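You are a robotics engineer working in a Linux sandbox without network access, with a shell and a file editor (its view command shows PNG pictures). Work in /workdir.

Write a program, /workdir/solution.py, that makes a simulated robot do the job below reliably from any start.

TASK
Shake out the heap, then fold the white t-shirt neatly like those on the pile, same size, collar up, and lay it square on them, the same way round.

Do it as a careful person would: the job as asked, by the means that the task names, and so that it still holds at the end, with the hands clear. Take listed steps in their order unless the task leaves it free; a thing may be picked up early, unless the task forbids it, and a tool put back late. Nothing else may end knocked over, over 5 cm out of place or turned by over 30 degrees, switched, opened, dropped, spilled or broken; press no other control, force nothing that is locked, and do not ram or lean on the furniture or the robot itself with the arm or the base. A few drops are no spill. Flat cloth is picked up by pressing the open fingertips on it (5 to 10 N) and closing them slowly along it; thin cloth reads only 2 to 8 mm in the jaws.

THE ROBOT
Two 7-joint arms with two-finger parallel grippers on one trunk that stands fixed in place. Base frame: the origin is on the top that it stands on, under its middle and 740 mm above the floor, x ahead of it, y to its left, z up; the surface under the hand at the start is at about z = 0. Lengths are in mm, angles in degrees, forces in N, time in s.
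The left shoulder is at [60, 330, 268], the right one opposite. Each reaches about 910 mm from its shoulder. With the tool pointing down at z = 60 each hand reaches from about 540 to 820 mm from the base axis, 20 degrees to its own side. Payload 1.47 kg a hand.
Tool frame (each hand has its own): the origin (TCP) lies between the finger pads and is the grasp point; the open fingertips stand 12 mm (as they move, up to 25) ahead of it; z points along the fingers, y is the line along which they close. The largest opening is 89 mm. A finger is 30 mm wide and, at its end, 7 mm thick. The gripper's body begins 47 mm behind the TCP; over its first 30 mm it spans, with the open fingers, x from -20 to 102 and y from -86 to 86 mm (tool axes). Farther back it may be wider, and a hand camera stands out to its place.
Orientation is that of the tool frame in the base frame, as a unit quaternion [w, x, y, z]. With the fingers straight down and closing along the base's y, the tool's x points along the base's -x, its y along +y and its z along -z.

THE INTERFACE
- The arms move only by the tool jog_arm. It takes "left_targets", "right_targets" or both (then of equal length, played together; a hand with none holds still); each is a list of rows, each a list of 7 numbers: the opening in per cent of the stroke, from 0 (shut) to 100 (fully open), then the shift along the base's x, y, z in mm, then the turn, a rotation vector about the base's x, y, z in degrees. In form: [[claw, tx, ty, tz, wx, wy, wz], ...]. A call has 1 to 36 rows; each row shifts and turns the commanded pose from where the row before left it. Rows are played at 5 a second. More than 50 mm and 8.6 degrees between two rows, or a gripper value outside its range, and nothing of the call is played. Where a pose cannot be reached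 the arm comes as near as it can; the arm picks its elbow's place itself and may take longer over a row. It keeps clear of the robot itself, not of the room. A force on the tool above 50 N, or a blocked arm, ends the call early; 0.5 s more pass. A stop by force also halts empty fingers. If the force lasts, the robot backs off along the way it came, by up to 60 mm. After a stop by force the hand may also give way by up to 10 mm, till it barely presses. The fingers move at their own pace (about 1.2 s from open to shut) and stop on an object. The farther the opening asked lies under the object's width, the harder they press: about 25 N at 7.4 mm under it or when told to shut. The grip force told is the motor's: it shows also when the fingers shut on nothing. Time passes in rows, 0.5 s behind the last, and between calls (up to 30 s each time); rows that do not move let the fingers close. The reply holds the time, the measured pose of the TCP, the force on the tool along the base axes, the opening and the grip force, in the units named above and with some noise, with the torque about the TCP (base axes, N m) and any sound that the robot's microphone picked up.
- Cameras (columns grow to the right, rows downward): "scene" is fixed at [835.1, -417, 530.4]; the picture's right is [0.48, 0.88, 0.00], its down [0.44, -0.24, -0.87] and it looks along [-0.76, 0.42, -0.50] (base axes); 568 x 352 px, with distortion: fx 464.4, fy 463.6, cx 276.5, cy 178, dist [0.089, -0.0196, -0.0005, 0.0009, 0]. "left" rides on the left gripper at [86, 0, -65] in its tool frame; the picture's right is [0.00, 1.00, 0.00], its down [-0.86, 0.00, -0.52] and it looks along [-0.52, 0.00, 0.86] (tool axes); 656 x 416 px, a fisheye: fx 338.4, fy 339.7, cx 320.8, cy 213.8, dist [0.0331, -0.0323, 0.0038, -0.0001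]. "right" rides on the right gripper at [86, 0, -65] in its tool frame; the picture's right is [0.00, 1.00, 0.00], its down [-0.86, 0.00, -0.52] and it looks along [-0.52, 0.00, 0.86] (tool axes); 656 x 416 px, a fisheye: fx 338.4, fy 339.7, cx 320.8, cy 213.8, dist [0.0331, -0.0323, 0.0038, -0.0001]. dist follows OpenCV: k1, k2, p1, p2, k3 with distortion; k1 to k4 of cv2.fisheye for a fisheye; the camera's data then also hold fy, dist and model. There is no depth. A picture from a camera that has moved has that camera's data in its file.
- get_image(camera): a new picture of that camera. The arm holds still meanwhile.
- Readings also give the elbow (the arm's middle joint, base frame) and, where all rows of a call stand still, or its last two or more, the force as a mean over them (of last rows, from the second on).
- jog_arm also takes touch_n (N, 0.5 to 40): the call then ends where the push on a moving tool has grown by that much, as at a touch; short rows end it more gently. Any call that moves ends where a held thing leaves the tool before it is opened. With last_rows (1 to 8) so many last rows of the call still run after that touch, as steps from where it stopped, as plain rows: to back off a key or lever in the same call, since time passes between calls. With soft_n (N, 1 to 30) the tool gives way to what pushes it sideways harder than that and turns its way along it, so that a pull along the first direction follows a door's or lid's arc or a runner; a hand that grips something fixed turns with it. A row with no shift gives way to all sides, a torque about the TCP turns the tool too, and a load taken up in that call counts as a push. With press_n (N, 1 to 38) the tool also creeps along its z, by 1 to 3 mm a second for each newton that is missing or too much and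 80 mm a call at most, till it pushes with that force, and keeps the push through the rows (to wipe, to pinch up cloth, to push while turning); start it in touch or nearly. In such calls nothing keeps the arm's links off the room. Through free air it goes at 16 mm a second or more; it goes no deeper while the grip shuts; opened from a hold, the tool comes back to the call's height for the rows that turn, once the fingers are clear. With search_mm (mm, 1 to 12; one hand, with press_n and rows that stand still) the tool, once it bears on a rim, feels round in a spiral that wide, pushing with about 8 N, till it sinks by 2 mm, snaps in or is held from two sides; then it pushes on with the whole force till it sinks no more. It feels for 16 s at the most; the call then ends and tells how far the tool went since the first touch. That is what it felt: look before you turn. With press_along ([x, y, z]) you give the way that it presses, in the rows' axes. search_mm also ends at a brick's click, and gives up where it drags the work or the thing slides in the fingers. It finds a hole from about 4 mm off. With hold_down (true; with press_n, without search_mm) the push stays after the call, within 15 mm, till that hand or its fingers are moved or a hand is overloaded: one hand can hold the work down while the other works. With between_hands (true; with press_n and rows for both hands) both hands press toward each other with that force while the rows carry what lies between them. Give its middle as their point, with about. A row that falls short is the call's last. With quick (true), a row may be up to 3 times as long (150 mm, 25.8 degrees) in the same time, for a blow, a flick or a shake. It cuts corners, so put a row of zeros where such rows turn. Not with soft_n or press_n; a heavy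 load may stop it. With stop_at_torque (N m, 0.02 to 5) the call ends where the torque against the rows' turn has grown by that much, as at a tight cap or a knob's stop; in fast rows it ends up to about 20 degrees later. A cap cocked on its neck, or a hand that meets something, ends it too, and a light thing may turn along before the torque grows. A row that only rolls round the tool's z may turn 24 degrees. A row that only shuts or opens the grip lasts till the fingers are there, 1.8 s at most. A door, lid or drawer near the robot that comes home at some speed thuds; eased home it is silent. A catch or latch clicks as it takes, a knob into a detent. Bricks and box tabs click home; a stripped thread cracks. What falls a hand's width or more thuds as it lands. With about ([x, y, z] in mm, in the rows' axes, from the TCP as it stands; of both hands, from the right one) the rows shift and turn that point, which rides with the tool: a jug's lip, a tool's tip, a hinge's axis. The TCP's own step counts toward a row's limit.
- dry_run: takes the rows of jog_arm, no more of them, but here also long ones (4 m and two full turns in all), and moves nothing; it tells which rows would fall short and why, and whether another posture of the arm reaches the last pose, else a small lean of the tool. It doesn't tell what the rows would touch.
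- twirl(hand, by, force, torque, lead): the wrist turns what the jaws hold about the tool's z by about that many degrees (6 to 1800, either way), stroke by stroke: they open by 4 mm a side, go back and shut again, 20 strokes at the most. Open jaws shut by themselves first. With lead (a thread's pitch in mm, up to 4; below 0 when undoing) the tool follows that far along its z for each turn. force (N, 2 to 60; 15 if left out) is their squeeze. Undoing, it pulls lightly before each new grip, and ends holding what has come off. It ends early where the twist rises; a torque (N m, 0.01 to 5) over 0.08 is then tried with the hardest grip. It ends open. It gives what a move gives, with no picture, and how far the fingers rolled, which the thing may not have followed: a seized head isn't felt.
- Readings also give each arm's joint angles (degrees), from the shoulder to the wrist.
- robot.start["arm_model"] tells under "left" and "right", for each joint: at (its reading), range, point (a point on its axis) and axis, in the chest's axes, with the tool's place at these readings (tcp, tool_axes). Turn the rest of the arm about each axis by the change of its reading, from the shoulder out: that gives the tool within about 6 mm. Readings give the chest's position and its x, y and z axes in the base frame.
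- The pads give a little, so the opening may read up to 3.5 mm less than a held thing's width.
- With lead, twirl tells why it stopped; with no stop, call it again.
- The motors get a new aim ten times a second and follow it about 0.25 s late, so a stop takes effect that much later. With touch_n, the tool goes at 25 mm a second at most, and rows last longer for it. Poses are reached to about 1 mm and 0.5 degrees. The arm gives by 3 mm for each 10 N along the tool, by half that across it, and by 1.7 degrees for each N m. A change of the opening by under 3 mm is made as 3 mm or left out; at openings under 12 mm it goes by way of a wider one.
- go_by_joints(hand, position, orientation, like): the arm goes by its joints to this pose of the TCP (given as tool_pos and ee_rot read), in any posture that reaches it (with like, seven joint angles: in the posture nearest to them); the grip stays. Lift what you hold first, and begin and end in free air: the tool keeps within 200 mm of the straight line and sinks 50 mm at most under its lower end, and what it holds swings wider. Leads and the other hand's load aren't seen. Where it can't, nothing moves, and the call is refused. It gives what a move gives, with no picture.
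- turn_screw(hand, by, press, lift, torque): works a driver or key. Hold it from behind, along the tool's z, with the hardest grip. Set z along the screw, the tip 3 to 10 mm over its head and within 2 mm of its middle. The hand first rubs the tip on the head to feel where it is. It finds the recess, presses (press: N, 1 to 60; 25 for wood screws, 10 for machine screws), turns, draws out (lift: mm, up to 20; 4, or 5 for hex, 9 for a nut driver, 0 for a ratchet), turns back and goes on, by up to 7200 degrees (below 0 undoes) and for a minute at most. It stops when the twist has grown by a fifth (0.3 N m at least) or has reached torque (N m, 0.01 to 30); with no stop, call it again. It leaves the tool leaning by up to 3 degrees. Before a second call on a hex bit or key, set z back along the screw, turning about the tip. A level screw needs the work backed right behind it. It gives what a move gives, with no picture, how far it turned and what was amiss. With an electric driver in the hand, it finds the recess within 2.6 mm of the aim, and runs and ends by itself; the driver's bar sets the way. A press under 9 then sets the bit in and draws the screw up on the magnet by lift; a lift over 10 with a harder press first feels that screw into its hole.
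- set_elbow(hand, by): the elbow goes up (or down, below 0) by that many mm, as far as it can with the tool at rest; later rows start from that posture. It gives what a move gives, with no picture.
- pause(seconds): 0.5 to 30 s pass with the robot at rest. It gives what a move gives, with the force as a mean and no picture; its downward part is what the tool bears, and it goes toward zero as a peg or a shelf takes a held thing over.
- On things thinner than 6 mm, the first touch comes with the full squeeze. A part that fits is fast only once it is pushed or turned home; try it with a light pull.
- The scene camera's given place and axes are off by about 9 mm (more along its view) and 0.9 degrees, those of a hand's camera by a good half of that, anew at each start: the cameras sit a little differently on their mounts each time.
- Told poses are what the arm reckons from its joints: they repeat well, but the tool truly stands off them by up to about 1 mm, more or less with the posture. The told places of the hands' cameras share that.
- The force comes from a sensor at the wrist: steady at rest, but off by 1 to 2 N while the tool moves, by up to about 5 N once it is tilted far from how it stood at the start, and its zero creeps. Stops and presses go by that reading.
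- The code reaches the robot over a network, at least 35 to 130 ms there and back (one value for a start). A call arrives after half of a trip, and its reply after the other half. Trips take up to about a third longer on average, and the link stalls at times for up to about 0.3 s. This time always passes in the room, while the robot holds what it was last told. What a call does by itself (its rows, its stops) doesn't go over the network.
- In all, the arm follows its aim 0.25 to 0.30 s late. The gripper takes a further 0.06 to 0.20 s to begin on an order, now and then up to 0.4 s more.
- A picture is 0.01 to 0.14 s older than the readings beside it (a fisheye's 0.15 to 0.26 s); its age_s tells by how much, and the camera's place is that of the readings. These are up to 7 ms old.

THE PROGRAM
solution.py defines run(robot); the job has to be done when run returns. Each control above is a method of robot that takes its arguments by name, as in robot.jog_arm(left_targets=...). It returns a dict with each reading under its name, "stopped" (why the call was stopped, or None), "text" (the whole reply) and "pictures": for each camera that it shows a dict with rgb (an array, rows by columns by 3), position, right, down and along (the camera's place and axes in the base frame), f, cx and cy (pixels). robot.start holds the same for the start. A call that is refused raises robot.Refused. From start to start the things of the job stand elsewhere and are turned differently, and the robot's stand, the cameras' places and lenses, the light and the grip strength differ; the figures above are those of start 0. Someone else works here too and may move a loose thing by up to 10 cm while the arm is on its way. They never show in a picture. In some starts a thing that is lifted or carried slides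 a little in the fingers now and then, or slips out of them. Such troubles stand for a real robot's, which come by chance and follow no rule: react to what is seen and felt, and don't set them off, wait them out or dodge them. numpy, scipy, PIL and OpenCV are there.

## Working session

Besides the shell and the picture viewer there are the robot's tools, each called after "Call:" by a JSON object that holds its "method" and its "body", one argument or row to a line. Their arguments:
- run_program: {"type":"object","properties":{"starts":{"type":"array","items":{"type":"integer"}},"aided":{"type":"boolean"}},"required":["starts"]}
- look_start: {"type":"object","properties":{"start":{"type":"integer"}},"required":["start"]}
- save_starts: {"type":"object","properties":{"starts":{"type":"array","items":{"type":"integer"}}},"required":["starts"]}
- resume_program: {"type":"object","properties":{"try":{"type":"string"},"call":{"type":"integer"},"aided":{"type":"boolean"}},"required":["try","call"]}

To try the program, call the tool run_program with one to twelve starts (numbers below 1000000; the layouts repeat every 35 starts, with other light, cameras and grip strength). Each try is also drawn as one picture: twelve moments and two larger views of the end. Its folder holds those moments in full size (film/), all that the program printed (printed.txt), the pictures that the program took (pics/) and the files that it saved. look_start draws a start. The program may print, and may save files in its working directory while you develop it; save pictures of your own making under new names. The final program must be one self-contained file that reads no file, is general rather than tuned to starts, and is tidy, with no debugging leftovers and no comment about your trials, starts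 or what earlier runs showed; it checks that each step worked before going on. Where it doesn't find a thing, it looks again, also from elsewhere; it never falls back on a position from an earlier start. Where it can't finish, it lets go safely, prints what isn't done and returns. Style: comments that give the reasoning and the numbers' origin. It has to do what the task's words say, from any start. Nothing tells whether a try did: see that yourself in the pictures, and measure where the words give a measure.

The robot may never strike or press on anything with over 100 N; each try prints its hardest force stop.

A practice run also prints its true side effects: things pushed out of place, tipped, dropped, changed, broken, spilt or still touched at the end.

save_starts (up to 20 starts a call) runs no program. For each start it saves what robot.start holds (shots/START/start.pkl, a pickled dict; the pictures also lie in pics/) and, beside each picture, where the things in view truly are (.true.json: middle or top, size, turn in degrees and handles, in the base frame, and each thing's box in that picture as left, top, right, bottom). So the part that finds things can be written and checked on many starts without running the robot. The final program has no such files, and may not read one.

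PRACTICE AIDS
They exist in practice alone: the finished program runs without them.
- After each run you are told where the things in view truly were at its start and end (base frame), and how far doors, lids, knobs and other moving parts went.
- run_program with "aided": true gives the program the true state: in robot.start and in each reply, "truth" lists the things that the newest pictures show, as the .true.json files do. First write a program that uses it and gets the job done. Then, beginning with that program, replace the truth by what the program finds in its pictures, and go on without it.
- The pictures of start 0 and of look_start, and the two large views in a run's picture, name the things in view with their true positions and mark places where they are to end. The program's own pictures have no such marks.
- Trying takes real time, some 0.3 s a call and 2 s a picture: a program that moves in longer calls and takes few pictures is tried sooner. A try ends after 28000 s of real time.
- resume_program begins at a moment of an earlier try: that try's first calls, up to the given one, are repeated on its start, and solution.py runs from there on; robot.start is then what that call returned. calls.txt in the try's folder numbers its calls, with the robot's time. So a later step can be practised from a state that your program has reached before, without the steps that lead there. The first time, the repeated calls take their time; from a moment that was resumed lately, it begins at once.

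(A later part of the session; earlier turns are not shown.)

```bash
cd /workdir; cat src/45_plans.py
```

```text
# ---------------------------------------------------------------- planning
FINGER = 25.0           # the shut fingertips stand this far under the TCP
PINCH_HEIGHT = 42.0     # of the TCP over flat cloth, before it feels down to it
HOVER = 130.0           # of the TCP while an empty hand passes over cloth
SAFE_GAP = 5.0          # the balls are fuller than the links, so a small gap between them will do
AMPLE_GAP = 25.0        # more room than this is not sought

# A place to pinch: the direction along which the jaws close, the height of what the cloth
# lies on, by how many degrees the closing direction may be off, and by how many the hand
# leans so that the finger on that side is the lower one.
Spot = namedtuple("Spot", "point closing ground skews dip", defaults=(0.0, (0, -25, 25), 0))
# `over` and `start` hold a pose for each hand: before it goes down to the cloth, and after.
Plan = namedtuple("Plan", "worth over start stops")


def rests(hand, room):
    """High poses out of the other arm's way, on several headings from the shoulder."""
    side = np.sign(SHOULDER[hand][1])
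    poses = np.array([[*(SHOULDER[hand][:2] + 320 * way(side * a)), 520, 180 + side * a, *(5 * way(side * a))]
                      for a in (0, -15, 20, 45, -35, 70)])
    return poses[room_for(hand, poses, room)[0] > SAFE_GAP]


def detours(hand, begin, goal, room):
    """Poses by way of which a hand may go: on the straight line, and above or inward of its ends."""
    poses = [*np.linspace(begin, goal, 4)[1:3]]
    for pose in (begin, goal):
        poses += [[*pose[:2], max(pose[2], 330), *pose[3:]],
                  [*(pose[:2] + [400, 0]) / 2, max(pose[2], 200), pose[3], 0, 0]]
    poses = eased(hand, poses, room)
    return poses[room_for(hand, poses, room)[0] > 0]


def route(chains, angles, begin, goal, room, refused):
    """Moves by the joints, [(hand, pose)], that take the hands in turn from their poses to their
    goals, if need be by way of detours and rests. An A* search; gives None without a way."""
    poses = {hand: [begin[hand], goal[hand], *rests(hand, room), *detours(hand, begin[hand], goal[hand], room)]
             for hand in HANDS}
    places = {hand: [angles[hand]] + [chains[hand].angles_for(pose) for pose in poses[hand][1:]] for hand in HANDS}
    there = {hand: np.abs(goal[hand] - begin[hand]).max() < 3 for hand in HANDS}

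    def seconds(hand, a, b):
        return 0 if a == b or there[hand] and (a, b) == (0, 1) else 1 + np.abs(places[hand][a] - places[hand][b]).max() / 50

    @cache
    def swept(hand, a, b):
        track, posture = chains[hand].sweep(places[hand][a], places[hand][b])
        gaps, balls = room_for(hand, track, room, posture)
        # go_by_joints would seek another way if this one strayed 200 mm or sank by 50.
        strays = norm(track[:, :3] - np.linspace(track[0, :3], track[-1, :3], len(track)))
        lowest = min(track[0, 2], track[-1, 2])
        return np.minimum.reduce([gaps, 190 - strays, track[:, 2] - max(lowest - 45, min(lowest, HOVER) - 20)]), balls

    queue, seen = [(0, 0, (0, 0), ())], set()
    while queue:
        _, cost, state, moves = heappop(queue)
        if not any(seconds(hand, k, 1) for hand, k in zip(HANDS, state)):
            return [(hand, poses[hand][k]) for hand, k in moves]
        if state not in seen:
            seen.add(state)
            for side, hand in enumerate(HANDS):
                standing = swept(OTHER[hand], state[1 - side], state[1 - side])[1][:1]
                for k in range(1, len(poses[hand])):
                    gaps, balls = swept(hand, state[side], k)
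                    gaps = np.minimum(gaps, between(balls, standing))
                    lack = min(AMPLE_GAP, gaps[0], gaps[-1] if k == 1 else np.inf) - gaps.min()
                    ends = np.append(poses[hand][state[side]], poses[hand][k])
                    if gaps.min() > min(0, gaps[0]) - 12 and all(norm(ends - other) > 10 for other in refused):
                        after = (k, state[1]) if side == 0 else (state[0], k)
                        spent = cost + seconds(hand, state[side], k) + (max(lack, 0) / 8) ** 2
                        left = sum(seconds(other, j, 1) for other, j in zip(HANDS, after))
                        heappush(queue, (spent + left, spent, after, (*moves, (hand, k))))
    return None


def ways_for(hand, spot, path, room, tilts, skews):
    """The ways in which a hand can pinch a spot and follow a path: costs and stops for each.

    A hand may tilt about its line of closing, since both fingertips then still touch. A path's
    rows are poses, with the yaw counted from the pinch's, and the share of that tilt that stays."""
    options = np.reshape([(skew, tilt, yaw) for skew in skews for tilt in tilts
                          for yaw in yaws_for(hand, spot.point, spot.closing + skew)], (-1, 3))
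    rows = np.array([*([*spot.point, spot.ground + height, 0, 0, 0, 1] for height in (HOVER, PINCH_HEIGHT)), *path], float)
    skew, tilt, yaw = options.T[..., None]
    stops = np.repeat(rows[None, :, :6], len(options), 0)
    stops[..., 3] += yaw
    stops[..., 4:] += (tilt * rows[:, 6])[..., None] * way(spot.closing + skew + rows[:, 3] + 90)
    stops[:, :2, 4:] -= spot.dip * way(spot.closing + skew)
    costs = np.abs(options - [0, 0, 180 + heading(hand, spot.point)]) @ [0.3, 0.4, 0.02]
    clear = room_for(hand, stops[:, 1], room)[0] > SAFE_GAP
    wanted, costs = stops[clear], costs[clear]
    stops = eased(hand, wanted, room)
    stops[:, 1] = wanted[:, 1]
    # Any other lean twists the cloth in the fingers.
    costs += 0.15 * norm(stops - wanted).max(1) + 0.3 * np.maximum(norm(stops[..., 4:]).max(1) - 35, 0)
    for pose in room.shunned:
        costs += 20 * (norm(stops - pose).min(1) < 20)
    return costs, stops


def plan_for(tasks, room, tilts=(0, -14, 14, -28, 28)):
    """The best plan for {hand: (spot, path)}, or None. A hand without a task gets out of the way."""
    count = 2 + len(next(iter(tasks.values()))[1])
    rows = np.linspace(0, count - 1, 4 * count - 3)
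    blend = np.maximum(0, 1 - np.abs(rows[:, None] - np.arange(count)))     # from stops to rows
    best = None
    for plain in (True, False):         # upright hands first; most often they will do
        ways = []
        for hand in HANDS:
            if hand in tasks:
                spot, path = tasks[hand]
                costs, stops = ways_for(hand, spot, path, room, *(((0,), (0,)) if plain else (tilts, spot.skews)))
            else:
                stops = np.repeat(rests(hand, room)[:, None], count, 1)
                costs = 0.1 * np.arange(len(stops))
            gaps, balls = room_for(hand, blend @ stops, room)
            gaps = gaps.min(1) if hand in tasks else np.full(len(stops), AMPLE_GAP)
            clear = gaps > SAFE_GAP
            ways.append((costs[clear], stops[clear], gaps[clear], balls[clear].astype(np.float32)))
            if not clear.any():
                break
        else:
            costs, stops, gaps, balls = zip(*ways)
            gap = np.minimum(between(balls[0][:, None], balls[1][None]).min(-1), np.minimum.outer(*gaps))
            worth = np.where(gap > SAFE_GAP, np.minimum(gap, AMPLE_GAP) - np.add.outer(*costs), -np.inf)
            chosen = np.unravel_index(worth.argmax(), worth.shape)
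            if worth[chosen] > (best.worth if best else -np.inf):
                poses = {hand: options[k] for hand, options, k in zip(HANDS, stops, chosen)}
                best = Plan(worth[chosen], {hand: poses[hand][0] for hand in HANDS},
                            {hand: poses[hand][1] for hand in tasks},
                            [{hand: poses[hand][k] for hand in tasks} for k in range(2, count)])
        if best and best.worth > 10:
            break
    return best


def best_of(plans):
    return max((plan for plan in plans if plan), key=lambda plan: plan.worth, default=None)


def best_laying(frames, planner, count=6):
    """Weighs room for the cloth against room for the arms; gives (plan, frame) or None."""
    tried = ((spare, planner(frame), frame) for spare, frame in frames)
    found = list(islice((item for item in tried if item[1]), count))
    return max(found, key=lambda item: 0.5 * min(item[0], 25) + item[1].worth)[1:] if found else None


def layings(pinched, lying, hanging, room):
    """Where cloth may be laid, the roomiest first: [(room in mm, frame)].

    A frame's origin is where the hands end and its v the way they drag. In it are given the
    points to be pinched next, the cloth's outline, and where it hangs before it touches."""
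    origins = GRID[::8, ::8][room.workable[::8, ::8] > -10]
    found = []
    for angle in range(0, 360, 10):
        turned = Frame([0, 0], angle)
        spare = np.min([weight * sample(layer, origins[:, None] + turned.at(*np.transpose(points))).min(1)
                        for layer, points, weight in ((room.workable, pinched, 1), (room.free, lying, 1),
                                                      (room.airy, hanging, 2))], 0)
        chosen = []
        for k in np.argsort(-spare)[:150]:
            if spare[k] > -25 and len(chosen) < 6 and all(norm(origins[k] - origins[j]) > 30 for j in chosen):
                chosen.append(k)
        found += [(spare[k], Frame(origins[k], angle)) for k in chosen]
    return sorted(found, key=lambda item: -item[0])


def descent(hang, run_up=50.0):
    """(v, height) of the hands that lay hanging cloth down, ending at v = 0.

    Going forward as far as down lays the cloth without slack. The start is flatter, so that
    the lower end is already dragged as it touches and cannot tuck under."""
    top = hang + FINGER
    return [(-hang - run_up, top + 10 + run_up / 2), (-hang + 60, top - 45), (-0.45 * hang, 0.47 * hang + FINGER),
            (-45, 65), (0, FINGER + 6)]


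HEM_SPAN = 2 * HALF_BODY - 32       # between the hands, when they hold the hem's corners
LIFTED = 3      # so many stops of a laying bring the cloth to where it hangs ready


def lifting(begin, frame, hang, ground=0.0):
    """(point, share of the turn, height) of the stops that lift cloth from a ground this high
    and lay it along a frame."""
    (first, top), *down = descent(hang)
    ready = frame.at(0, first)
    return [(begin, 0, ground + 150), ((begin + ready) / 2, 0.5, max(0.8 * top, min(top, 330))), (ready, 1, top),
            *((frame.at(0, v), 1, height) for v, height in down)]


def two_handed(spots, frame, side, stages, room):
    """Takes two spots, the left hand's first, and ends with that hand on this side of the frame.

    The hands turn with the line between them, so nothing twists. A stage is (that line's middle,
    share of the turn, height, its length, how far the hands lean ahead, share of their tilt)."""
    # The arms cannot cross, so the line from the right hand to the left one stays within
    # 125 degrees of +y.
    before, after = (wrap(angle - 90) for angle in (angle_of(spots[0].point - spots[1].point), frame.angle + 90 * side))
    if max(abs(before), abs(after)) > 125:
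        return None
    turn = after - before
    return plan_for({hand: (spot, [[*(middle + half * span * way(90 + before + share * turn)), height, share * turn,
                                    *(-lean * frame.along), tilt] for middle, share, height, span, lean, tilt in stages])
                     for hand, spot, half in zip(HANDS, spots, (0.5, -0.5))}, room)


def laying_plan(spots, span, hang, frame, room, sides=(1, -1)):
    """Lifts the cloth by two spots, stretches it to a span and lays it along a frame."""
    left, right = (spot.point for spot in spots)
    stages = lifting((left + right) / 2, frame, hang)
    stages = [(middle, share, height, apart, 0, 1 - share)
              for part, apart in ((stages[:LIFTED], min(norm(left - right), span)), (stages[LIFTED - 1:], span))
              for middle, share, height in part]
    return best_of(two_handed(spots, frame, side, stages, room) for side in sides)


def dragging_plan(hand, spot, hang, frame, room):
    """Lifts the cloth by one spot and draws it out along the frame, the pinched tip ahead."""
    stages = lifting(spot.point, frame, hang, spot.ground)
    turn = wrap(frame.angle - spot.closing, 180)
    return plan_for({hand: (spot, [[*point, height, share * turn, 0, 0, 1 - share]
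                                   for point, share, height in stages])}, room)


def turning_plan(spots, landings, room, lean=20):
    """Two hands turn an edge over, in an arc about the line midway to where it lands."""
    paths = []
    for spot, landing in zip(spots, landings):
        move = landing - spot.point
        paths.append([[*(spot.point + share * move), FINGER + 8 + rise * norm(move) / 2, 0,
                       *(-tilt * lean * unit(move)), 1]
                      for share, rise, tilt in ((0.03, 0.2, 0), (0.2, 0.6, 0), (0.5, 0.8, 0.3),
                                                (0.8, 0.5, 0.7), (1, 0.06, 1))])
    return best_of(plan_for(dict(zip(hands, zip(spots, paths))), room) for hands in (HANDS, HANDS[::-1]))


def flap_plan(shirt, side, places, folds, room):
    """Folds one side in. `places` are the (|u|, v) to pinch, `folds` the |u| of the fold there."""
    return turning_plan([Spot(shirt.at(side * u, v), shirt.angle + 90) for u, v in places],
                        [shirt.at(side * (2 * fold - u), v) for (u, v), fold in zip(places, folds)], room)


def halving_plan(shirt, places, reach, room):
    """Folds the hem's half over. `places` are the (u, v) to pinch; they land at `reach` - v."""
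    return turning_plan([Spot(shirt.at(u, v), shirt.angle) for u, v in places],
                        [shirt.at(u, reach - v) for u, v in places], room)


def ease_of_folding(shirt, room):
    """The worth of the hardest of the steps that follow, for a shirt that lies in this frame."""
    def plans():
        yield halving_plan(shirt, [(-83, 8), (83, 8)], SHIRT_LENGTH + OVERSHOOT, room)
        for side in (1, -1):
            yield flap_plan(shirt, side, [(200, 360), (HALF_BODY - 8, 20)], (107, 116), room)
        yield best_rolling(Packet(Frame(shirt.at(0, 372), shirt.angle), length=260), room)

    worths = [plan.worth for plan in takewhile(bool, plans())]
    return min(worths) if len(worths) == 4 else -np.inf


def folding_places(room):
    """Where the shirt can be laid out by its hem and then be folded, the best first:
    [(worth, frame of that laying, the sides of it on which the left hand can be)]."""
    places = []
    pinched = [(side * u, -v) for side in (1, -1) for u, v in ((HALF_BODY - 8, 20), (200, 360))]
    for spare, frame in layings(pinched, SHIRT * [1, -1], curtain(SHIRT_LENGTH), room):
        if sum(frame.angle == other.angle for _, other, _ in places) < 2 and len(places) < 24:
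            corners = hem_at(frame)
            sides = [side for side in (1, -1)
                     if laying_plan(corners[::side], HEM_SPAN, SHIRT_LENGTH, frame, room, [side])]
            ease = ease_of_folding(Frame(frame.origin, frame.angle + 180), room) if sides else -np.inf
            if ease > -np.inf:
                places.append((ease + 0.4 * min(spare, 25), frame, sides))
    return sorted(places, key=lambda place: -place[0])


def hem_at(frame):
    """The spots at the hem's corners, once the hem is laid in this frame."""
    return [Spot(frame.at(side * HEM_SPAN / 2, 0), frame.angle) for side in (1, -1)]


def curtain(hang):
    """Where the shirt hangs between two hands before it is laid."""
    return [(u, descent(hang)[0][0]) for u in np.linspace(-170, 170, 5)]


def hand_orders(spots, room):
    """The orders (left, right) in which the two hands can take two spots."""
    return [pair for pair in (spots, spots[::-1])
            if plan_for({hand: (spot, []) for hand, spot in zip(HANDS, pair)}, room)]


def same_face_side(pair, body):
    """The side of a laying's frame on which the left hand keeps the same face up.

    `body` is the direction in which the cloth now extends from the pair of spots."""
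    return int(np.sign(wrap(body - angle_of(pair[0].point - pair[1].point))))


def hem_laying(spots, body, turn_over, places, room):
    """The best (plan, frame, whether it turns the shirt over) that lays the shirt out for folding.

    `turn_over` is true, false, or None if it may be either."""
    found = []
    pairs = hand_orders(spots, room)
    for worth, frame, sides in places:
        for pair, side in product(pairs, sides):
            turns = side != same_face_side(pair, body)
            plan = turn_over in (None, turns) and laying_plan(pair, HEM_SPAN, SHIRT_LENGTH, frame, room, [side])
            if plan:
                found.append((worth + 0.3 * plan.worth, (plan, frame, turns)))
        if len(found) > 2:
            break
    return max(found, key=lambda item: item[0])[1] if found else None


def hem_shifting(spots, body, turn_over, places, room):
    """Like hem_laying, but a laying of the lower part only, from which hem_laying can go on.

    As the arms cannot cross, turning the shirt over mostly needs the hands to swap corners."""
    hang = 280      # enough for the hem to be recognized again
    pairs = hand_orders(spots, room)
    frames = layings([(-160, 0), (160, 0)], list(product((-170, 170), (-100, -220))), curtain(hang), room)
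    for _, frame in sorted(frames, key=lambda item: abs(wrap(item[1].angle - 90, 180)) + 0.2 * abs(item[1].origin[1])
                           - min(item[0], 30)):
        for pair, side in product(pairs, (1, -1)):
            plan = laying_plan(pair, HEM_SPAN, hang, frame, room, [side])
            turns = side != same_face_side(pair, body)
            left_to_turn = None if turn_over is None else turn_over != turns
            if plan and hem_laying(hem_at(frame), frame.angle + 180, left_to_turn, places, room):
                return plan, frame, turns
    return None


# The shirt once it is folded: its frame (at its middle, v toward the collar), its size, and the
# v of its open end at the two corners. The sizes given here serve for plans made ahead.
Packet = namedtuple("Packet", "frame width length ends", defaults=(206.0, 240.0, (112.0, 112.0)))
OVERSHOOT = 12.0    # the hem is laid this far beyond the collar; rolling over takes it back
GRIP_IN = 18.0      # from a side of the folded shirt to the middle of the fingers at its corner
TRAIL = 165.0       # from a pulling hand to the point of the folded shirt that does not slide sideways


def corners_of(packet):
    return packet.frame.at(np.array([-1, 1, 1, -1]) * packet.width / 2, np.array([-1, -1, 1, 1]) * packet.length / 2)


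def rolling_plan(packet, back, room):
    """Turns the folded shirt over by its fold: drags it back this far, then leads the fold over
    the open end. Gives the plan and the shirt afterwards.

    The hands stay so low that the open end lies on the table till it flips; hanging free, its
    folded-in sides would open."""
    frame, fold = packet.frame, 12 - packet.length / 2
    spots = [Spot(frame.at(side * (packet.width / 2 - GRIP_IN), fold), frame.angle, 6, (0, -12, 12)) for side in (1, -1)]
    arc = [(-30, 80, 0), (-back, 150, 0), (150 - back, 165, 10), (310 - back, 150, 20), (385 - back, 75, 20), (425 - back, 36, 20)]
    rolled = Packet(Frame(frame.at(0, fold + 330 - back), frame.angle + 180))
    if sample(room.free, [*corners_of(rolled), *(corners_of(packet)[:2] - back * frame.along)]).min() < 0:
        return None, rolled
    paths = [[[*(spot.point + v * frame.along), height, 0, *(-lean * frame.along), 1] for v, height, lean in arc]
             for spot in spots]
    return best_of(plan_for(dict(zip(hands, zip(spots, paths))), room) for hands in (HANDS, HANDS[::-1])), rolled


def best_rolling(packet, room):
    """The roll that does best, counting the way to the pile from where it ends."""
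    plans = []
    for back in (180, 260, 110):
        plan, rolled = rolling_plan(packet, back, room)
        if plan and all(plan.worth > other.worth for other in plans):
            onward = stacking_plan(rolled, room) or staging_plan(rolled, room, 6)
            plans += [plan._replace(worth=min(plan.worth, onward.worth))] if onward else []
    return best_of(plans)


def carrying_plan(packet, goal, room, onto=0.0, lean=0.0):
    """Lifts the folded shirt by the corners of its open end and lays it in another frame.

    So both ends of each folded-in side are held, and it hangs as a closed pouch. The outer
    fingers dip to the table, or they would pass over the lowest layers."""
    frame, half = packet.frame, packet.width / 2 - GRIP_IN
    spots = [Spot(frame.at(side * half, end - 18), frame.angle, 6, (0, -10, 10), 12) for side, end in zip((1, -1), packet.ends)]
    held = np.mean(packet.ends) - 18 - 14       # closing takes in 14 mm more
    (first, top), *down = ((v + held, height + onto) for v, height in descent(held + packet.length / 2, 10))
    begin, ready, span = frame.at(0, held), goal.at(0, first), 2 * half + 4
    stages = [(begin, 0, top, span, 0, 1), ((begin + ready) / 2, 0.5, top, span, lean / 2, 1), (ready, 1, top, span, lean, 1),
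              *((goal.at(0, v), 1, height, span, share * lean, 1) for (v, height), share in zip(down, (1, 0.6, 0.3, 0)))]
    return best_of(two_handed(spots[::side], goal, side, stages, room) for side in (1, -1))


def trailed(angle, path):
    """The direction in which the folded shirt trails after a pull along a path, given the one
    before; and the widest angle between the two on the way."""
    widest = 0
    for move in np.diff(path, axis=0):
        off = wrap(angle - angle_of(move))
        angle += 2 * np.degrees(np.arctan(np.tan(np.radians(off / 2)) * np.exp(-norm(move) / TRAIL))) - off
        widest = max(widest, abs(off))
    return angle, widest


def fold_corner(packet, side):
    """A corner of the fold, and the direction of the diagonal that ends there."""
    corner = packet.frame.at(side * packet.width / 2, -packet.length / 2)
    return corner, angle_of(corner - packet.frame.origin)


def pulling_plan(packet, room, outermost=None):
    """Pulls the shirt, which lies partly on the pile, into place by a corner of its fold.

    There one pinch gets all layers, and the shirt follows like a trailer; a bend in the way turns
    it. `outermost` gives the outline's true corner for a direction."""
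    options = []
    for side in (1, -1):
        (corner, diagonal), (goal, wanted) = (fold_corner(k, side) for k in (packet, Packet(room.pile.frame)))
        begin = (outermost(diagonal) if outermost else corner) - 26 * way(diagonal)
        end = goal - 44 * way(wanted)       # closing takes in 18 mm more
        for bend in np.arange(-0.4, 0.41, 0.05):
            via = (begin + end) / 2 + bend * norm(end - begin) * way(angle_of(end - begin) + 90)
            turn, widest = trailed(diagonal, [begin, via, end]) - np.array([diagonal, 0])
            askew = abs(wrap(packet.frame.angle + turn - room.pile.frame.angle))
            if widest < 70:         # pulled more sideways than that, the cloth folds over
                options.append((2 * askew + (widest / 25) ** 2, begin, via, end, diagonal, turn))
    if not options:
        return None
    cost, begin, via, end, diagonal, turn = min(options, key=lambda option: option[0])
    low, rise = PILE_TOP + 46, min(0.35 * norm(end - begin), 70)
    path = [[*begin, low, 0, 0, 0, 1], [*via, low + rise, turn / 2, 0, 0, 1], [*end, low, turn, 0, 0, 1]]
    plan = plan_for({room.pile.hand: (Spot(begin, diagonal, PILE_TOP + 4, (0, -20, 20)), path)}, room)
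    return plan and plan._replace(worth=plan.worth - cost)


def stations(room):
    """Where the folded shirt may be put down on its way, about as the pile lies; the best first."""
    outline = corners_of(Packet(Frame([0, -90], 90)))
    frames = layings(outline[2:], outline, [(0, -230)], room)
    frames.sort(key=lambda item: 0.3 * abs(wrap(item[1].angle - room.pile.frame.angle))
                + 0.05 * abs(item[1].origin[1]) - min(item[0], 50))
    return [Frame(frame.at(0, -90), frame.angle) for _, frame in frames]


def landings(room):
    """The best ways to lay the shirt on the pile: [(cost, frame, lean of the hands)].

    Where the farther hand does not reach, it is laid short, for the nearer one to pull it on."""
    pile, options = room.pile.frame, [(0.0, room.pile.frame)]
    for side, pull, askew in product((1, -1), (40, 60, 80, 100, 125, 150, 180, 210), (0, -15, 15, -30, 30)):
        goal, diagonal = fold_corner(Packet(pile), side)
        way_in = diagonal + askew
        turn = askew - 2 * np.degrees(np.arctan(np.tan(np.radians(askew / 2)) * np.exp(pull / TRAIL)))
        corner = fold_corner(Packet(Frame([0, 0], pile.angle + turn)), side)[0]
        options.append((8 + 0.08 * pull + 0.15 * abs(turn), Frame(goal - pull * way(way_in) - corner, pile.angle + turn)))
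    start, far, found = Packet(room.stations[0]), SHOULDER[OTHER[room.pile.hand]][:2], []
    for cost, frame in sorted(options, key=lambda option: option[0]):
        # Leaning by 60 degrees, a hand reaches 910 mm at the most.
        if len(found) < 6 and norm(corners_of(Packet(frame))[:2] - far).min() < 910:
            plans = [(carrying_plan(start, frame, room, PILE_TOP + 10, lean), lean) for lean in (0, 20, 35)]
            plan, lean = max(plans, key=lambda item: item[0].worth if item[0] else -np.inf)
            if plan and (not cost or pulling_plan(Packet(frame), room)):
                found.append((plan.worth - cost, cost, frame, lean))
    return [item[1:] for item in sorted(found, key=lambda item: -item[0])[:3]]


def stacking_plan(packet, room):
    plans = ((carrying_plan(packet, frame, room, PILE_TOP + 10, lean), cost - room.landings[0][0])
             for cost, frame, lean in room.landings)
    return best_of(plan and plan._replace(worth=plan.worth - cost) for plan, cost in plans)


def staging_plan(packet, room, tries=40):
    """Carries the shirt to a place on the table from which it gets to the pile; that second pinch
    counts as much as no room at all for an arm."""
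    for frame in room.stations[:tries]:
        plan = carrying_plan(packet, frame, room)
        onward = plan and stacking_plan(Packet(frame), room)
        if onward:
            return plan._replace(worth=min(plan.worth, onward.worth) - AMPLE_GAP)
    return None
```

```bash
cd /workdir; cat src/50_arms.py src/80_run.py
```

```text
# ---------------------------------------------------------------- moving
VIEW = {"left": np.array([340.0, 190, 630, 180, 28, 0]), "right": np.array([340.0, -190, 630, 180, 28, 0])}
STILL = [0.0] * 6
FREE_AIR = 55.0     # a TCP this high has its fingertips over spread cloth


class Arms:
    """Plays planned poses as rows and keeps the newest readings."""

    def __init__(self, robot):
        self.robot, self.reading, self.room = robot, dict(robot.start), None
        self.claw = {hand: 100.0 for hand in HANDS}
        self.chains = {hand: Chain(hand, robot.start["arm_model"][hand]) for hand in HANDS}

    def call(self, control, **arguments):
        reply = getattr(self.robot, control)(**arguments)
        self.reading.update(reply)
        return reply

    def pose(self, hand):
        return pose_of(hand, np.array(self.reading[hand + "_tool_pos"], float),
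                       Rotation.from_quat(np.roll(self.reading[hand + "_ee_rot"], -1)))

    def poses(self):
        return {hand: self.pose(hand) for hand in HANDS}

    def angles(self, hand):
        return np.array(self.reading[hand + "_joint angles"], float)

    def force(self, hand):
        return np.array(self.reading[hand + "_contact_force"], float)

    def holds(self, hand, least=1.0):
        """Pinched cloth reads 2 to 8 mm, a bunch of it a little more."""
        return self.claw[hand] == 0 and least < self.reading[hand + "_width"] < 20

    def picture(self, hand):
        return self.call("get_image", camera=hand)["pictures"][hand]

    def jog(self, steps, **options):
        """Plays {hand: rows without the claw}."""
        for first in range(0, len(next(iter(steps.values()))), 36):
            targets = {hand + "_targets": [[float(k) for k in (self.claw[hand], *row)]
                                           for row in rows[first:first + 36]]
                       for hand, rows in steps.items()}
            reply = self.call("jog_arm", **targets, **options)
            if reply["stopped"] or "out of reach" in reply["text"]:
                raise Trouble(f"a move ended early ({reply['stopped'] or 'out of reach'})")

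    def set_claws(self, hands, claw, **options):
        self.claw.update({hand: claw for hand in hands})
        self.jog({hand: [STILL] for hand in hands}, **options)

    def move(self, stops, step=46.0):
        """Goes through the stops by rows, halting to reset the elbows before they stray into anything.

        That takes free air, so the way back up from a low end is looked at as well."""
        moving, start, least = list(stops[-1]), self.poses(), 0
        rows = len(tracks_through(start, stops, step)[moving[0]]) - 1
        back_up = {hand: eased(hand, [*pose[:2], max(pose[2], HOVER), *pose[3:]], self.room) for hand, pose in stops[-1].items()}
        tracks = tracks_through(start, [*stops, back_up], step)
        while rows:
            wanted = np.minimum(clearance(tracks, self.room), 15) - 10
            if least:
                self.reset_elbows(tracks, wanted)
            gaps = clearance(tracks, self.room, self.postures(tracks))
            tight = np.flatnonzero(gaps < wanted)
            halts = [k for k in range(least, rows) if all(tracks[hand][k, 2] > FREE_AIR for hand in moving)]
            count = max((k for k in halts if k < tight[0]), default=halts[0]) if halts and len(tight) else rows
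            rows, least = rows - count, 2
            if gaps[:count + 1].min() < min(gaps[0], 0) - 20:
                raise Trouble("an arm would touch something")
            steps = {}
            for hand in moving:
                track, tracks[hand] = tracks[hand][:count + 1], tracks[hand][count:]
                steps[hand] = [[*(tcp_at(b) - tcp_at(a)), *(rotation(b) * rotation(a).inv()).as_rotvec(degrees=True)]
                               for a, b in zip(track, track[1:])]
            self.jog(steps)

    def postures(self, tracks):
        return {hand: self.chains[hand].follow(self.angles(hand), tracks[hand]) for hand in HANDS}

    def reset_elbows(self, tracks, wanted):
        """Swings the elbows to where the coming rows, most of all the next ones, get the wanted gaps."""
        def lack(postures):
            return np.maximum(wanted - clearance(tracks, self.room, postures), 0) @ 0.85 ** np.arange(len(wanted))

        for hand in HANDS:
            chain, pose, postures = self.chains[hand], self.pose(hand), self.postures(tracks)
            lacks = {third: lack({**postures, hand: chain.follow(chain.angles_for(pose, third), tracks[hand])})
                     for third in (0, -12, 12, -24, 24)}
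            third = min(lacks, key=lacks.get)
            if lacks[third] < 0.7 * lack(postures) and pose[2] > FREE_AIR:
                with suppress(self.robot.Refused):
                    self.go_by_joints(hand, pose, third)

    def go_by_joints(self, hand, pose, third=0.0):
        reply = self.call("go_by_joints", hand=hand, position=tcp_at(pose).tolist(),
                          orientation=np.roll(rotation(pose).as_quat(), 1).tolist(),
                          like=self.chains[hand].angles_for(pose, third).tolist())
        if reply["stopped"]:
            raise Trouble(f"a move ended early ({reply['stopped']})")

    def travel(self, goal):
        """Takes the hands through free air to {hand: pose}, where their elbows are on top."""
        refused = []
        for attempt in range(6):
            moves = route(self.chains, {hand: self.angles(hand) for hand in HANDS}, self.poses(), goal,
                          self.room, refused)
            try:
                for hand, pose in moves or []:
                    self.go_by_joints(hand, pose)
                if moves is not None:
                    return
            except self.robot.Refused:
                refused.append(np.append(self.pose(hand), pose))
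            if moves is None or attempt % 2:
                self.back_off()
        raise Trouble("no clear way for the arms")

    def back_off(self):
        """Shifts each hand a little, level or upward, to where its arm has the most room."""
        shifts = np.array([[*(80 * way(a)), rise, 0, 0, 0] for a in range(0, 360, 30) for rise in (0, 60)])
        for hand in HANDS:
            poses = self.poses()
            ends = poses[hand] + shifts
            gaps = [clearance({**{other: pose[None] for other, pose in poses.items()},
                               hand: np.linspace(poses[hand], end, 4)}, self.room) for end in ends]
            best = np.argmax([gap[1:].min() + gap[-1] for gap in gaps])
            if gaps[best][0] < min(gaps[best][-1], 60):
                with suppress(Trouble):
                    self.move([{hand: ends[best]}])

    def rise(self, hands):
        """Takes those of the hands that are low straight up, clear of the cloth."""
        low = {hand: pose for hand, pose in self.poses().items() if hand in hands and pose[2] < HOVER + 20}
        if low:
            self.move([{hand: eased(hand, [*pose[:2], max(pose[2] + 60, HOVER), *pose[3:]], self.room)
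                        for hand, pose in low.items()}])

    def take_view_posture(self):
        """The arms start with the last joint at its end; this puts it in mid range."""
        for order in (HANDS, HANDS[::-1]):
            with suppress(self.robot.Refused):
                for hand in order:
                    self.go_by_joints(hand, VIEW[hand])
                return
        raise GiveUp("the arms cannot be raised for a look at the table")


def run(robot):
    job = Job(robot)
    try:
        job.survey()
        for attempts_left in range(9, -1, -1):
            try:
                faults = job.attempt()
                print("Not done well: " + ", ".join(faults) if faults else "The shirt lies folded on the pile.")
                return
            except (Trouble, robot.Refused, ValueError) as trouble:      # ValueError: a fit to an outline failed
                if not attempts_left or job.arms.reading["time"] > PATIENCE + 300:
                    raise GiveUp(trouble) from None
                print(f"Starting over: {trouble}")
                say('TROUBLE', __import__('traceback').format_exc()[-500:])
                job.set_down()
    except (GiveUp, Trouble, robot.Refused) as reason:
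        say('STOP', __import__('traceback').format_exc()[-500:])
        if job.room and job.room.pile:
            with suppress(Trouble, robot.Refused):
                job.set_down()
        print(f"Not done: the shirt is not folded on the pile ({reason}).")
```

```bash
cd /workdir; cat src/70_job.py
```

```text
# ---------------------------------------------------------------- the job
PATIENCE = 1000.0       # s; until then, a result that is not neat is done over


class Job:
    def __init__(self, robot):
        self.arms = Arms(robot)
        self.room = self.eye = self.places = None
        self.mount = {hand: np.zeros(6) for hand in HANDS}

    # ------------------------------------------------------------ looking
    def shot(self, hand):
        return Shot(self.arms.picture(hand), self.arms.poses(), hand, self.mount[hand])

    def pile_in(self, shot):
        return find_pile(Map(shot, PILE_TOP, self.room.table), self.room.table)

    def views(self, *places):
        """Shots from those of the places (arguments of `view`) that the arm can get to."""
        for place in places:
            with suppress(Trouble):
                yield self.view(*place)

    def survey(self):
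        """Finds the table, what stands on it and round it, and the true place of one hand's camera."""
        self.arms.take_view_posture()
        shots = {hand: self.shot(hand) for hand in HANDS}
        self.room = self.arms.room = Room(list(shots.values()))
        pile = self.pile_in(shots["left"]) or self.pile_in(shots["right"])
        for self.eye in HANDS:
            y = SHOULDER[self.eye][1]
            pile = pile or next(filter(None, map(self.pile_in, self.views([[330, y]], [[400, y / 2], 520]))), None)
        if not pile:
            raise GiveUp("the pile is not to be seen")
        self.room.set_pile(pile)
        # The hand nearer to the pile will take the shirt there, and its camera does the looking.
        self.eye = pile.hand
        if not self.calibrate(shots[self.eye]):
            self.calibrate(self.look_at_pile())
        # Leaning back, the camera sees the table's rear edge.
        back = list(islice(self.views([[330, 0], 500, -8], [[360, SHOULDER[self.eye][1] / 3], 500, -8]), 1))
        shot = self.view([300, 0])
        self.room = self.arms.room = Room([shot, *back, shots[self.eye].remounted(self.mount[self.eye])])
        self.room.set_pile(self.pile_in(shot) or pile)

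    def hold_eye(self, pose):
        """Takes the eye's hand to a pose and the other arm as far from it as it goes; tells if it can."""
        pose = eased(self.eye, pose, self.room)
        options = [{self.eye: pose, OTHER[self.eye]: rest} for rest in rests(OTHER[self.eye], self.room)]
        gaps = [clearance({hand: np.array([poses[hand]] * 2) for hand in HANDS}, self.room).min() for poses in options]
        for poses, gap in zip(options, gaps):
            if gap > max(SAFE_GAP, min(max(gaps), AMPLE_GAP) - 5):
                self.arms.travel(poses)
                if self.arms.claw[self.eye] < 100:      # wide open, the fingers hide least
                    self.arms.set_claws([self.eye], 100)
                return True
        return False

    def view(self, point, height=630, lean=25):
        """A shot from over this point; leaning by 31 degrees, the camera would look straight down."""
        if not self.hold_eye([*point, height, 180, lean, 0]):
            raise Trouble("the arms cannot get into place for a look")
        return self.shot(self.eye)

    def calibrate(self, first):
        """Fits the eye's mount to the pile's print, seen in this shot and more; tells if it could."""
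        hand, side = self.eye, -np.sign(SHOULDER[self.eye][1])
        ink = (self.pile_in(first) or self.room.pile).ink
        out = heading(hand, ink)
        sightings = [(first, print_dots(first, ink))]
        # Views near and far, with the hand turned both ways and the print in different parts
        # of the picture: (turn, height, shift toward the middle, shift outward, lean).
        for turn, height, inward, outward, lean in ((90, 400, 240, 0, 25), (90, 150, 120, 0, 0),
                                                    (-45, 150, 0, 0, 0), (-90, 380, 0, 80, 0)):
            point = ink + inward * way(out + 90 * side) + outward * way(out)
            if self.hold_eye([*point, height, heading(hand, point) + 180 + side * turn, *(lean * way(out))]):
                shot = self.shot(hand)
                sightings.append((shot, print_dots(shot, ink)))
        count = max(len(dots) for _, dots in sightings)
        sightings = [(shot, dots) for shot, dots in sightings if len(dots) == count]
        mount = camera_mount(sightings) if count > 1 and len(sightings) > 2 else None
        say('calib', len(sightings), count, FITS and np.round(FITS[-1].x[:7], 1).tolist(), FITS and float(np.abs(FITS[-1].fun).max()))
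        if mount is not None:
            self.mount[hand] = mount
        return mount is not None

    def note_pile(self, shot, least=0.0):
        """Updates the pile's place, if the shot shows it bare and at least this far from the known one."""
        known, pile = self.room.pile, self.pile_in(shot)
        if pile and abs(pile.light - known.light) < 0.12 and abs(pile.width / known.width - 1) < 0.05 \
                and abs(pile.length / known.length - 1) < 0.05:
            moved = norm(pile.corners() - known.corners()).max()
            if moved >= least:
                self.room.set_pile(pile)
            if moved > 20:
                self.places = None

    def look(self, height=6):
        """The shirt as it lies now; if it is not all in view, from other places too."""
        cloth = None
        points = [[300, 0], [330, -200], [330, 200]]
        for point in points:
            shot = self.view(point)
            self.note_pile(shot, 12)
            with suppress(Trouble):
                cloth = Cloth(Map(shot, height, self.room.table), self.room)
                if cloth.whole or point is not points[0]:
                    return cloth
                points[1] = np.clip(cloth.middle - [40, 0], [240, -230], [400, 230])
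        if cloth:
            return cloth
        raise GiveUp("the white shirt is not to be seen")

    def look_at_pile(self):
        return self.view(self.room.pile.frame.origin - [30, 0], 480)

    # ------------------------------------------------------------ handling
    def pinch(self, plan, opening=50, least=1.0):
        """Sets the plan's hands on the cloth and gathers at least this much (mm) between their fingers."""
        hands = list(plan.start)
        say('  pinch', float(plan.worth), *[(h[0], np.round(p).astype(int).tolist()) for h, p in plan.start.items()])
        try:
            self.arms.travel(plan.over)
            self.arms.set_claws(hands, opening)
            self.arms.move([plan.start])
            press = dict(press_n=7, press_along=[0, 0, -1])
            self.arms.jog({hand: [STILL] * 7 for hand in hands}, **press)
            self.arms.set_claws(hands, 0, **press)
            if not all(self.arms.holds(hand, least) for hand in hands):
                self.arms.set_claws(hands, 35)
                self.arms.rise(hands)
                raise Missed("a pinch took no cloth")
        except Trouble:
            self.room.shunned += plan.start.values()
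            raise
        return hands

    def check_hold(self, hands):
        if not all(map(self.arms.holds, hands)):
            raise Trouble("the shirt slipped out of a hand")

    def carry(self, stops, step=46.0):
        try:
            self.arms.move(stops, step)
        except Trouble:
            if all(map(self.arms.holds, stops[-1])):        # not a slip, so the way is at fault
                self.room.shunned += stops[-1].values()
            raise
        self.check_hold(stops[-1])

    def let_go(self, hands, away, way_out=((12, 10), (20, 95))):
        """Opens a little and leaves in the direction `away`, off the cloth's edge, by (run, rise)."""
        self.arms.set_claws(hands, 35)
        poses = self.arms.poses()
        self.arms.move([{hand: eased(hand, poses[hand] + [*(run * way(away)), rise, 0, 0, 0], self.room)
                         for hand in hands} for run, rise in way_out])

    def set_down(self):
        """After a mishap: whatever is still held goes down on the table, and the hands open."""
        holding = [hand for hand in HANDS if self.arms.holds(hand) and self.arms.pose(hand)[2] > HOVER + 20][:1]
        self.arms.set_claws([hand for hand in HANDS if hand not in holding], 50)
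        for hand in holding:
            point = GRID.reshape(-1, 2)[self.room.workable.argmax()]
            pose = eased(hand, [*point, HOVER, heading(hand, point) + 180, 0, 0], self.room)
            with suppress(Trouble):
                self.arms.travel({hand: pose, OTHER[hand]: rests(OTHER[hand], self.room)[0]})
            self.arms.set_claws([hand], 50)
        with suppress(Trouble):
            self.arms.rise(HANDS)

    def insist(self, faults):
        """Starts over for any fault, as long as there is time for that."""
        if faults and self.arms.reading["time"] < PATIENCE:
            raise Trouble(", ".join(faults))

    def shake(self, hands, direction):
        """Quick strokes to and fro, which make folds and sleeves fall out."""
        poses = self.arms.poses()
        stroke = max((np.array([*(length * way(direction)), 0, 0, 0, 0]) for length in (70, -70)),
                     key=lambda shift: min(SAFE_GAP, clearance(
                         tracks_through(poses, [{hand: poses[hand] + shift for hand in hands}]), self.room).min()))
        self.arms.jog({hand: [stroke, STILL, -stroke, STILL] * 2 for hand in hands}, quick=True)
        self.check_hold(hands)

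    def stretch(self, hands, longest):
        """Parts the hands until the cloth between them is taut (it gives about 0.1 N a mm)."""
        line = self.arms.pose(hands[0])[:2] - self.arms.pose(hands[1])[:2]
        span, line = norm(line), unit(line)
        while span < longest - 6:
            pull = (self.arms.force(hands[1]) - self.arms.force(hands[0]))[:2] @ line / 2
            if pull > 1.8:
                return span - 6
            step = min(16 if pull < 0.8 else 8, (longest - span) / 2)
            poses = self.arms.poses()
            self.carry([{hand: eased(hand, poses[hand] + [*(side * step * line), 0, 0, 0, 0], self.room)
                         for hand, side in zip(hands, (1, -1))}])
            span += 2 * step
        return span

    def lay(self, plan, frame):
        """Lifts the shirt, stretches it if two hands hold it, shakes it and lays it down."""
        say('lay to', frame.origin, frame.angle)
        hands = self.pinch(plan)
        self.carry(plan.stops[:LIFTED])
        down = plan.stops[LIFTED:]
        if len(hands) == 2:
            line = down[-1]["left"][:2] - down[-1]["right"][:2]
            inward = np.array([*((norm(line) - self.stretch(hands, norm(line))) / 2 * unit(line)), 0, 0, 0, 0])
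            say('  span', float(norm(line) - 2 * norm(inward)))
            down = [{"left": stop["left"] - inward, "right": stop["right"] + inward} for stop in down]
        self.shake(hands, frame.angle)
        self.carry(down)
        self.let_go(hands, frame.angle)
        return frame

    def turn_over(self, plan, opening):
        if not plan:
            raise Trouble("the arms cannot make a fold where the shirt lies")
        hands = self.pinch(plan, opening)
        self.carry(plan.stops, 35)
        self.let_go(hands, angle_of(plan.stops[-1]["left"][:2] - plan.start["left"][:2]))

    # ------------------------------------------------------------ shaking out
    def draw_out(self, cloth, tips):
        """Lifts the shirt by one tip, shakes it and draws it out; what hung lowest then trails."""
        hang = 550      # from a hem corner to the far sleeve
        frames = layings([(0, 0), (0, 60 - hang), (0, 10 - hang)], list(product((-90, 90), (-120, -250, -400))),
                         [(-60, -hang - 50), (60, -hang - 50)], self.room)
        for tip in tips:
            spot = cloth.spot(tip)
            hands = [hand for hand in HANDS if plan_for({hand: (spot, [])}, self.room)]
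            found = best_laying(frames[:80], lambda frame: best_of(
                dragging_plan(hand, spot, hang, frame, self.room) for hand in hands))
            if found:
                return self.lay(*found)
        raise GiveUp("no part of the shirt can be reached")

    def spread(self, cloth, tips):
        """Lays the shirt from two of its tips, stretched; gives the frame, or None if it cannot."""
        hang = 370      # under the line between two corners
        spots = [cloth.spot(tip) for tip in tips]
        pairs = hand_orders(spots, self.room)
        for span in (540, 480):     # the diagonal; failing room for that, from sleeve to sleeve
            frames = layings([(span / 2 - 15, 0), (15 - span / 2, 0), (150, 20 - hang), (-150, 20 - hang)],
                             list(product((-160, 0, 160), (-100, -250, -hang))), curtain(hang), self.room)
            found = best_laying(frames, lambda frame: best_of(
                laying_plan(pair, span, hang, frame, self.room) for pair in pairs), 12)
            if found:
                return self.lay(*found)
        return None

    def can_fold(self, shirt):
        """Whether the shirt lies nearly as well for what follows as in the best place."""
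        self.places = self.places or folding_places(self.room)
        if not self.places:
            raise GiveUp("there is no room to fold the shirt")
        ease = ease_of_folding(shirt, self.room)
        say('  ease', float(ease), 'best', float(self.places[0][0]))
        return ease > self.places[0][0] - 45

    def lay_by_hem(self, cloth, shirt, face_up):
        """Lays the shirt out by its hem, face down if its face is known. Gives the frame, or
        None if it cannot, and whether the face is up afterwards."""
        self.places = self.places or folding_places(self.room)
        task = (cloth.hem_spots(shirt), shirt.angle, face_up, self.places, self.room)
        found = hem_laying(*task)
        say('hem', shirt.origin, shirt.angle, 'face_up', face_up, 'ink', len(cloth.ink), 'direct', bool(found), len(self.places))
        found = found or hem_shifting(*task)
        if not found:
            return None, None
        plan, frame, turns = found
        say('  turns', turns)
        self.lay(plan, frame)
        return frame, None if face_up is None else face_up != turns

    def shake_out(self):
        """Gets the shirt to lie flat and face down where it can be folded.

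        What hangs lowest from one tip is a corner, and what hangs lowest from that is the
        corner opposite. Held by those two, a third corner hangs lowest; with the farther of
        the two it makes the pair of sleeves or of hem corners. Laid from the sleeves, the hem
        shows, and laid from the hem, the shirt lies flat."""
        laid, face_up, done, misses = None, None, [], 0
        while len(done) < 16 and misses < 6:
            cloth = self.look()
            shirt, likeness = find_hem(cloth)
            say('state', float(likeness), done)
            if likeness > 0.86 and cloth.lies_flat(shirt):
                face_up = len(cloth.ink) > 40
                if not face_up and self.can_fold(shirt):
                    return shirt
            try:
                step, frame = "hem", None
                if likeness > 0.86 and done[-4:] != ["hem"] * 4:
                    frame, face_up = self.lay_by_hem(cloth, shirt, face_up)
                if not frame:
                    face_up = None
                    step, frame = self.unfold(cloth, laid, done, misses)
                laid, misses = frame, 0
                done.append(step)
            except Missed:
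                misses += 1
        raise Trouble("the shirt does not come to lie flat")

    def unfold(self, cloth, laid, done, misses):
        """Spreads the shirt or draws it out, as the last laying allows; gives which, and the frame."""
        tips = []
        if laid:
            tips.append(cloth.farthest(laid.angle + 180))
            ends = [cloth.farthest(laid.angle + turn) for turn in ((0,) if done[-1] == "draw" else (70, -70))]
            other = max(ends, key=lambda end: norm(end - tips[0]))
            say('  tips', float(norm(tips[0] - other)))
            corners = done[-1] != "draw" or norm(tips[0] - other) > 480 or done[-3:] == ["draw"] * 3
            if corners and "draw" in done[-6:] and done[-3:] != ["spread"] * 3 and misses < 2:
                frame = self.spread(cloth, [tips[0], other])
                if frame:
                    return "spread", frame
        tips += cloth.tips()
        skipped = misses // 2 % len(tips)
        return "draw", self.draw_out(cloth, tips[skipped:] + tips[:skipped])

    # ------------------------------------------------------------ folding
    def persist(self, step, shirt, height):
        """Looks and does a step, again if a pinch takes nothing; someone may have moved the shirt."""
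        for _ in range(3):
            with suppress(Missed):
                return step(self.look(height), shirt)
        raise Trouble("the fingers get no hold of the shirt")

    def half_width(self):
        """Of the shirt with its sides folded in; the last fold and the tow widen it a little."""
        return (self.room.pile.width - 2) / 2

    def fold_side(self, cloth, shirt, side, line):
        """Folds in a side with its sleeve, about the line |u| = `line`."""
        u, v = shirt.of(cloth.edge)
        sleeve = np.clip(v[np.argmax(np.where(v > 260, side * u + 0.1 * v, -np.inf))] - 12, 335, 385)
        corner = cloth.ends(shirt, side * (cloth.side(shirt, side, [40]) - 25))[0][0] + 20
        places = list(zip(cloth.side(shirt, side, [sleeve, corner]) - [10, 6], [sleeve, corner]))
        say('flap', side, np.array(places), line)
        # Closing the fingers draws the whole shirt toward them, by 7 mm at the sleeve and 16 at the hem.
        self.turn_over(flap_plan(shirt, side, places, line + np.array([7, 16]), self.room), 50)
        return shirt

    def fold_first_side(self, cloth, shirt):
        hem = cloth.along_sides(shirt, (1, -1), 250)[0]
        return self.fold_side(cloth, Frame(hem.origin, angle_of(cloth.neck(hem) - hem.origin)), 1, self.half_width())

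    def fold_second_side(self, cloth, shirt):
        """Parallel to the first; where that is off, width and collar share the error."""
        edge, strays = cloth.along_sides(shirt, (1,), 430)
        shirt = Frame(edge.at(-self.half_width(), 0), edge.angle)
        neck = shirt.of(cloth.neck(shirt))[0]
        say('one flap: stray', float(np.ptp(strays)), 'neck', float(neck), 'other side', cloth.side(shirt, -1, [40, 240]))
        if np.ptp(strays) > 25 or abs(neck) > 25 or not abs(cloth.side(shirt, -1, [40])[0] - HALF_BODY) < 35:
            raise Trouble("the first side is not folded in straight")
        return self.fold_side(cloth, shirt, -1, self.half_width() - neck / 2)

    def fold_collar(self, cloth, shirt):
        """Turns the collar's half over onto the hem's, which brings the front to the top."""
        pile = self.room.pile
        shirt, edges = cloth.along_sides(shirt, (1, -1), 430)
        widths, (neck, length) = edges[0] - edges[1], shirt.of(cloth.neck(shirt))
        say('strip', widths[::3], 'neck', float(neck), 'len', float(length))
        if widths.max() > pile.width + 45 or abs(length - SHIRT_LENGTH) > 35:
            raise Trouble("the second side is not folded in")
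        if widths.max() > pile.width + 26 or np.median(widths) < pile.width - 22 or abs(neck) > 20:
            self.insist(["the sides are not folded in evenly"])
        across = edges[:, -1] + [-17, 17]
        places = list(zip(across, cloth.ends(shirt, across)[1] - 12))
        # The bend takes up 8 mm of the upper half, the tow shortens it by 12, and 6 are to spare.
        self.turn_over(halving_plan(shirt, places, 2 * (length - pile.length - 26), self.room), 60)
        return Frame(shirt.at(0, 108), shirt.angle + 180)

    # ------------------------------------------------------------ stacking
    def tow(self, plan, frame):
        """Tows the folded shirt to a frame. A pinch that reads under 4.5 mm has only the upper
        half, and the shirt would unfold."""
        hand, = self.pinch(plan, 70, 4.5)
        self.carry(plan.stops, 45)
        # On its way out the inner finger strokes the pinch's pleat flat.
        self.let_go([hand], angle_of(plan.stops[-1][hand][:2] - frame.origin), ((8, 4), (45, 6), (50, 90)))

    def stack(self, cloth, frame):
        """Tows the shirt onto the pile; first to a better place, if it lies too askew for that."""
        for may_stage in (True, True, False):
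            folded = Folded(cloth, frame.angle)
            self.insist(folded.faults(self.room.pile, 8))
            self.note_pile(self.look_at_pile())
            task = folded.frame, (folded.width, folded.length), self.room
            plan = stacking_plan(*task)
            staging = may_stage and (not plan or plan.worth < 0) and staging_plan(*task)
            say('stack', plan and float(plan.worth), 'staging', staging and (float(staging[0].worth), staging[1].origin.round().tolist(), staging[1].angle))
            if not staging or plan and plan.worth > staging[0].worth - 10:
                break
            self.tow(*staging)
            cloth, frame = self.look(16), staging[1]
        if not plan:
            raise Trouble("the arm cannot take the shirt to the pile")
        self.tow(plan, self.room.pile.frame)

    def square_up(self):
        """Looks at the shirt on the pile and pulls it into place; gives what is still amiss."""
        pile = self.room.pile
        for pulls_left in (3, 2, 1, 0):
            shot = self.look_at_pile()
            under, cloth = (Cloth(Map(shot, PILE_TOP + rise, self.room.table), self.room, True) for rise in (0, 14))
            say('pile was', pile.frame.origin, pile.frame.angle)
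            pile.frame = pile_under(under.view, under.mask, pile)
            say('pile now', pile.frame.origin, pile.frame.angle)
            self.room.set_pile(pile)
            folded = Folded(cloth, pile.frame.angle)
            faults, off = folded.faults(pile), folded.off_edges(pile)
            plan = pulls_left and (faults or off > 15) and nudging_plan(folded, self.room)
            if not plan:
                break
            with suppress(Missed):
                self.tow(plan, pile.frame)
        return faults + ["it does not lie square on the pile"] * int(off > 22)

    def attempt(self):
        """The whole job, from any state of the shirt; gives what is still amiss."""
        shirt = self.shake_out()
        # Each step checks the one before; the outline lies higher with each fold.
        for step, height in ((self.fold_first_side, 6), (self.fold_second_side, 8), (self.fold_collar, 10),
                             (self.stack, 16)):
            shirt = self.persist(step, shirt, height)
        faults = self.square_up()
        self.insist(faults)
        return faults
```

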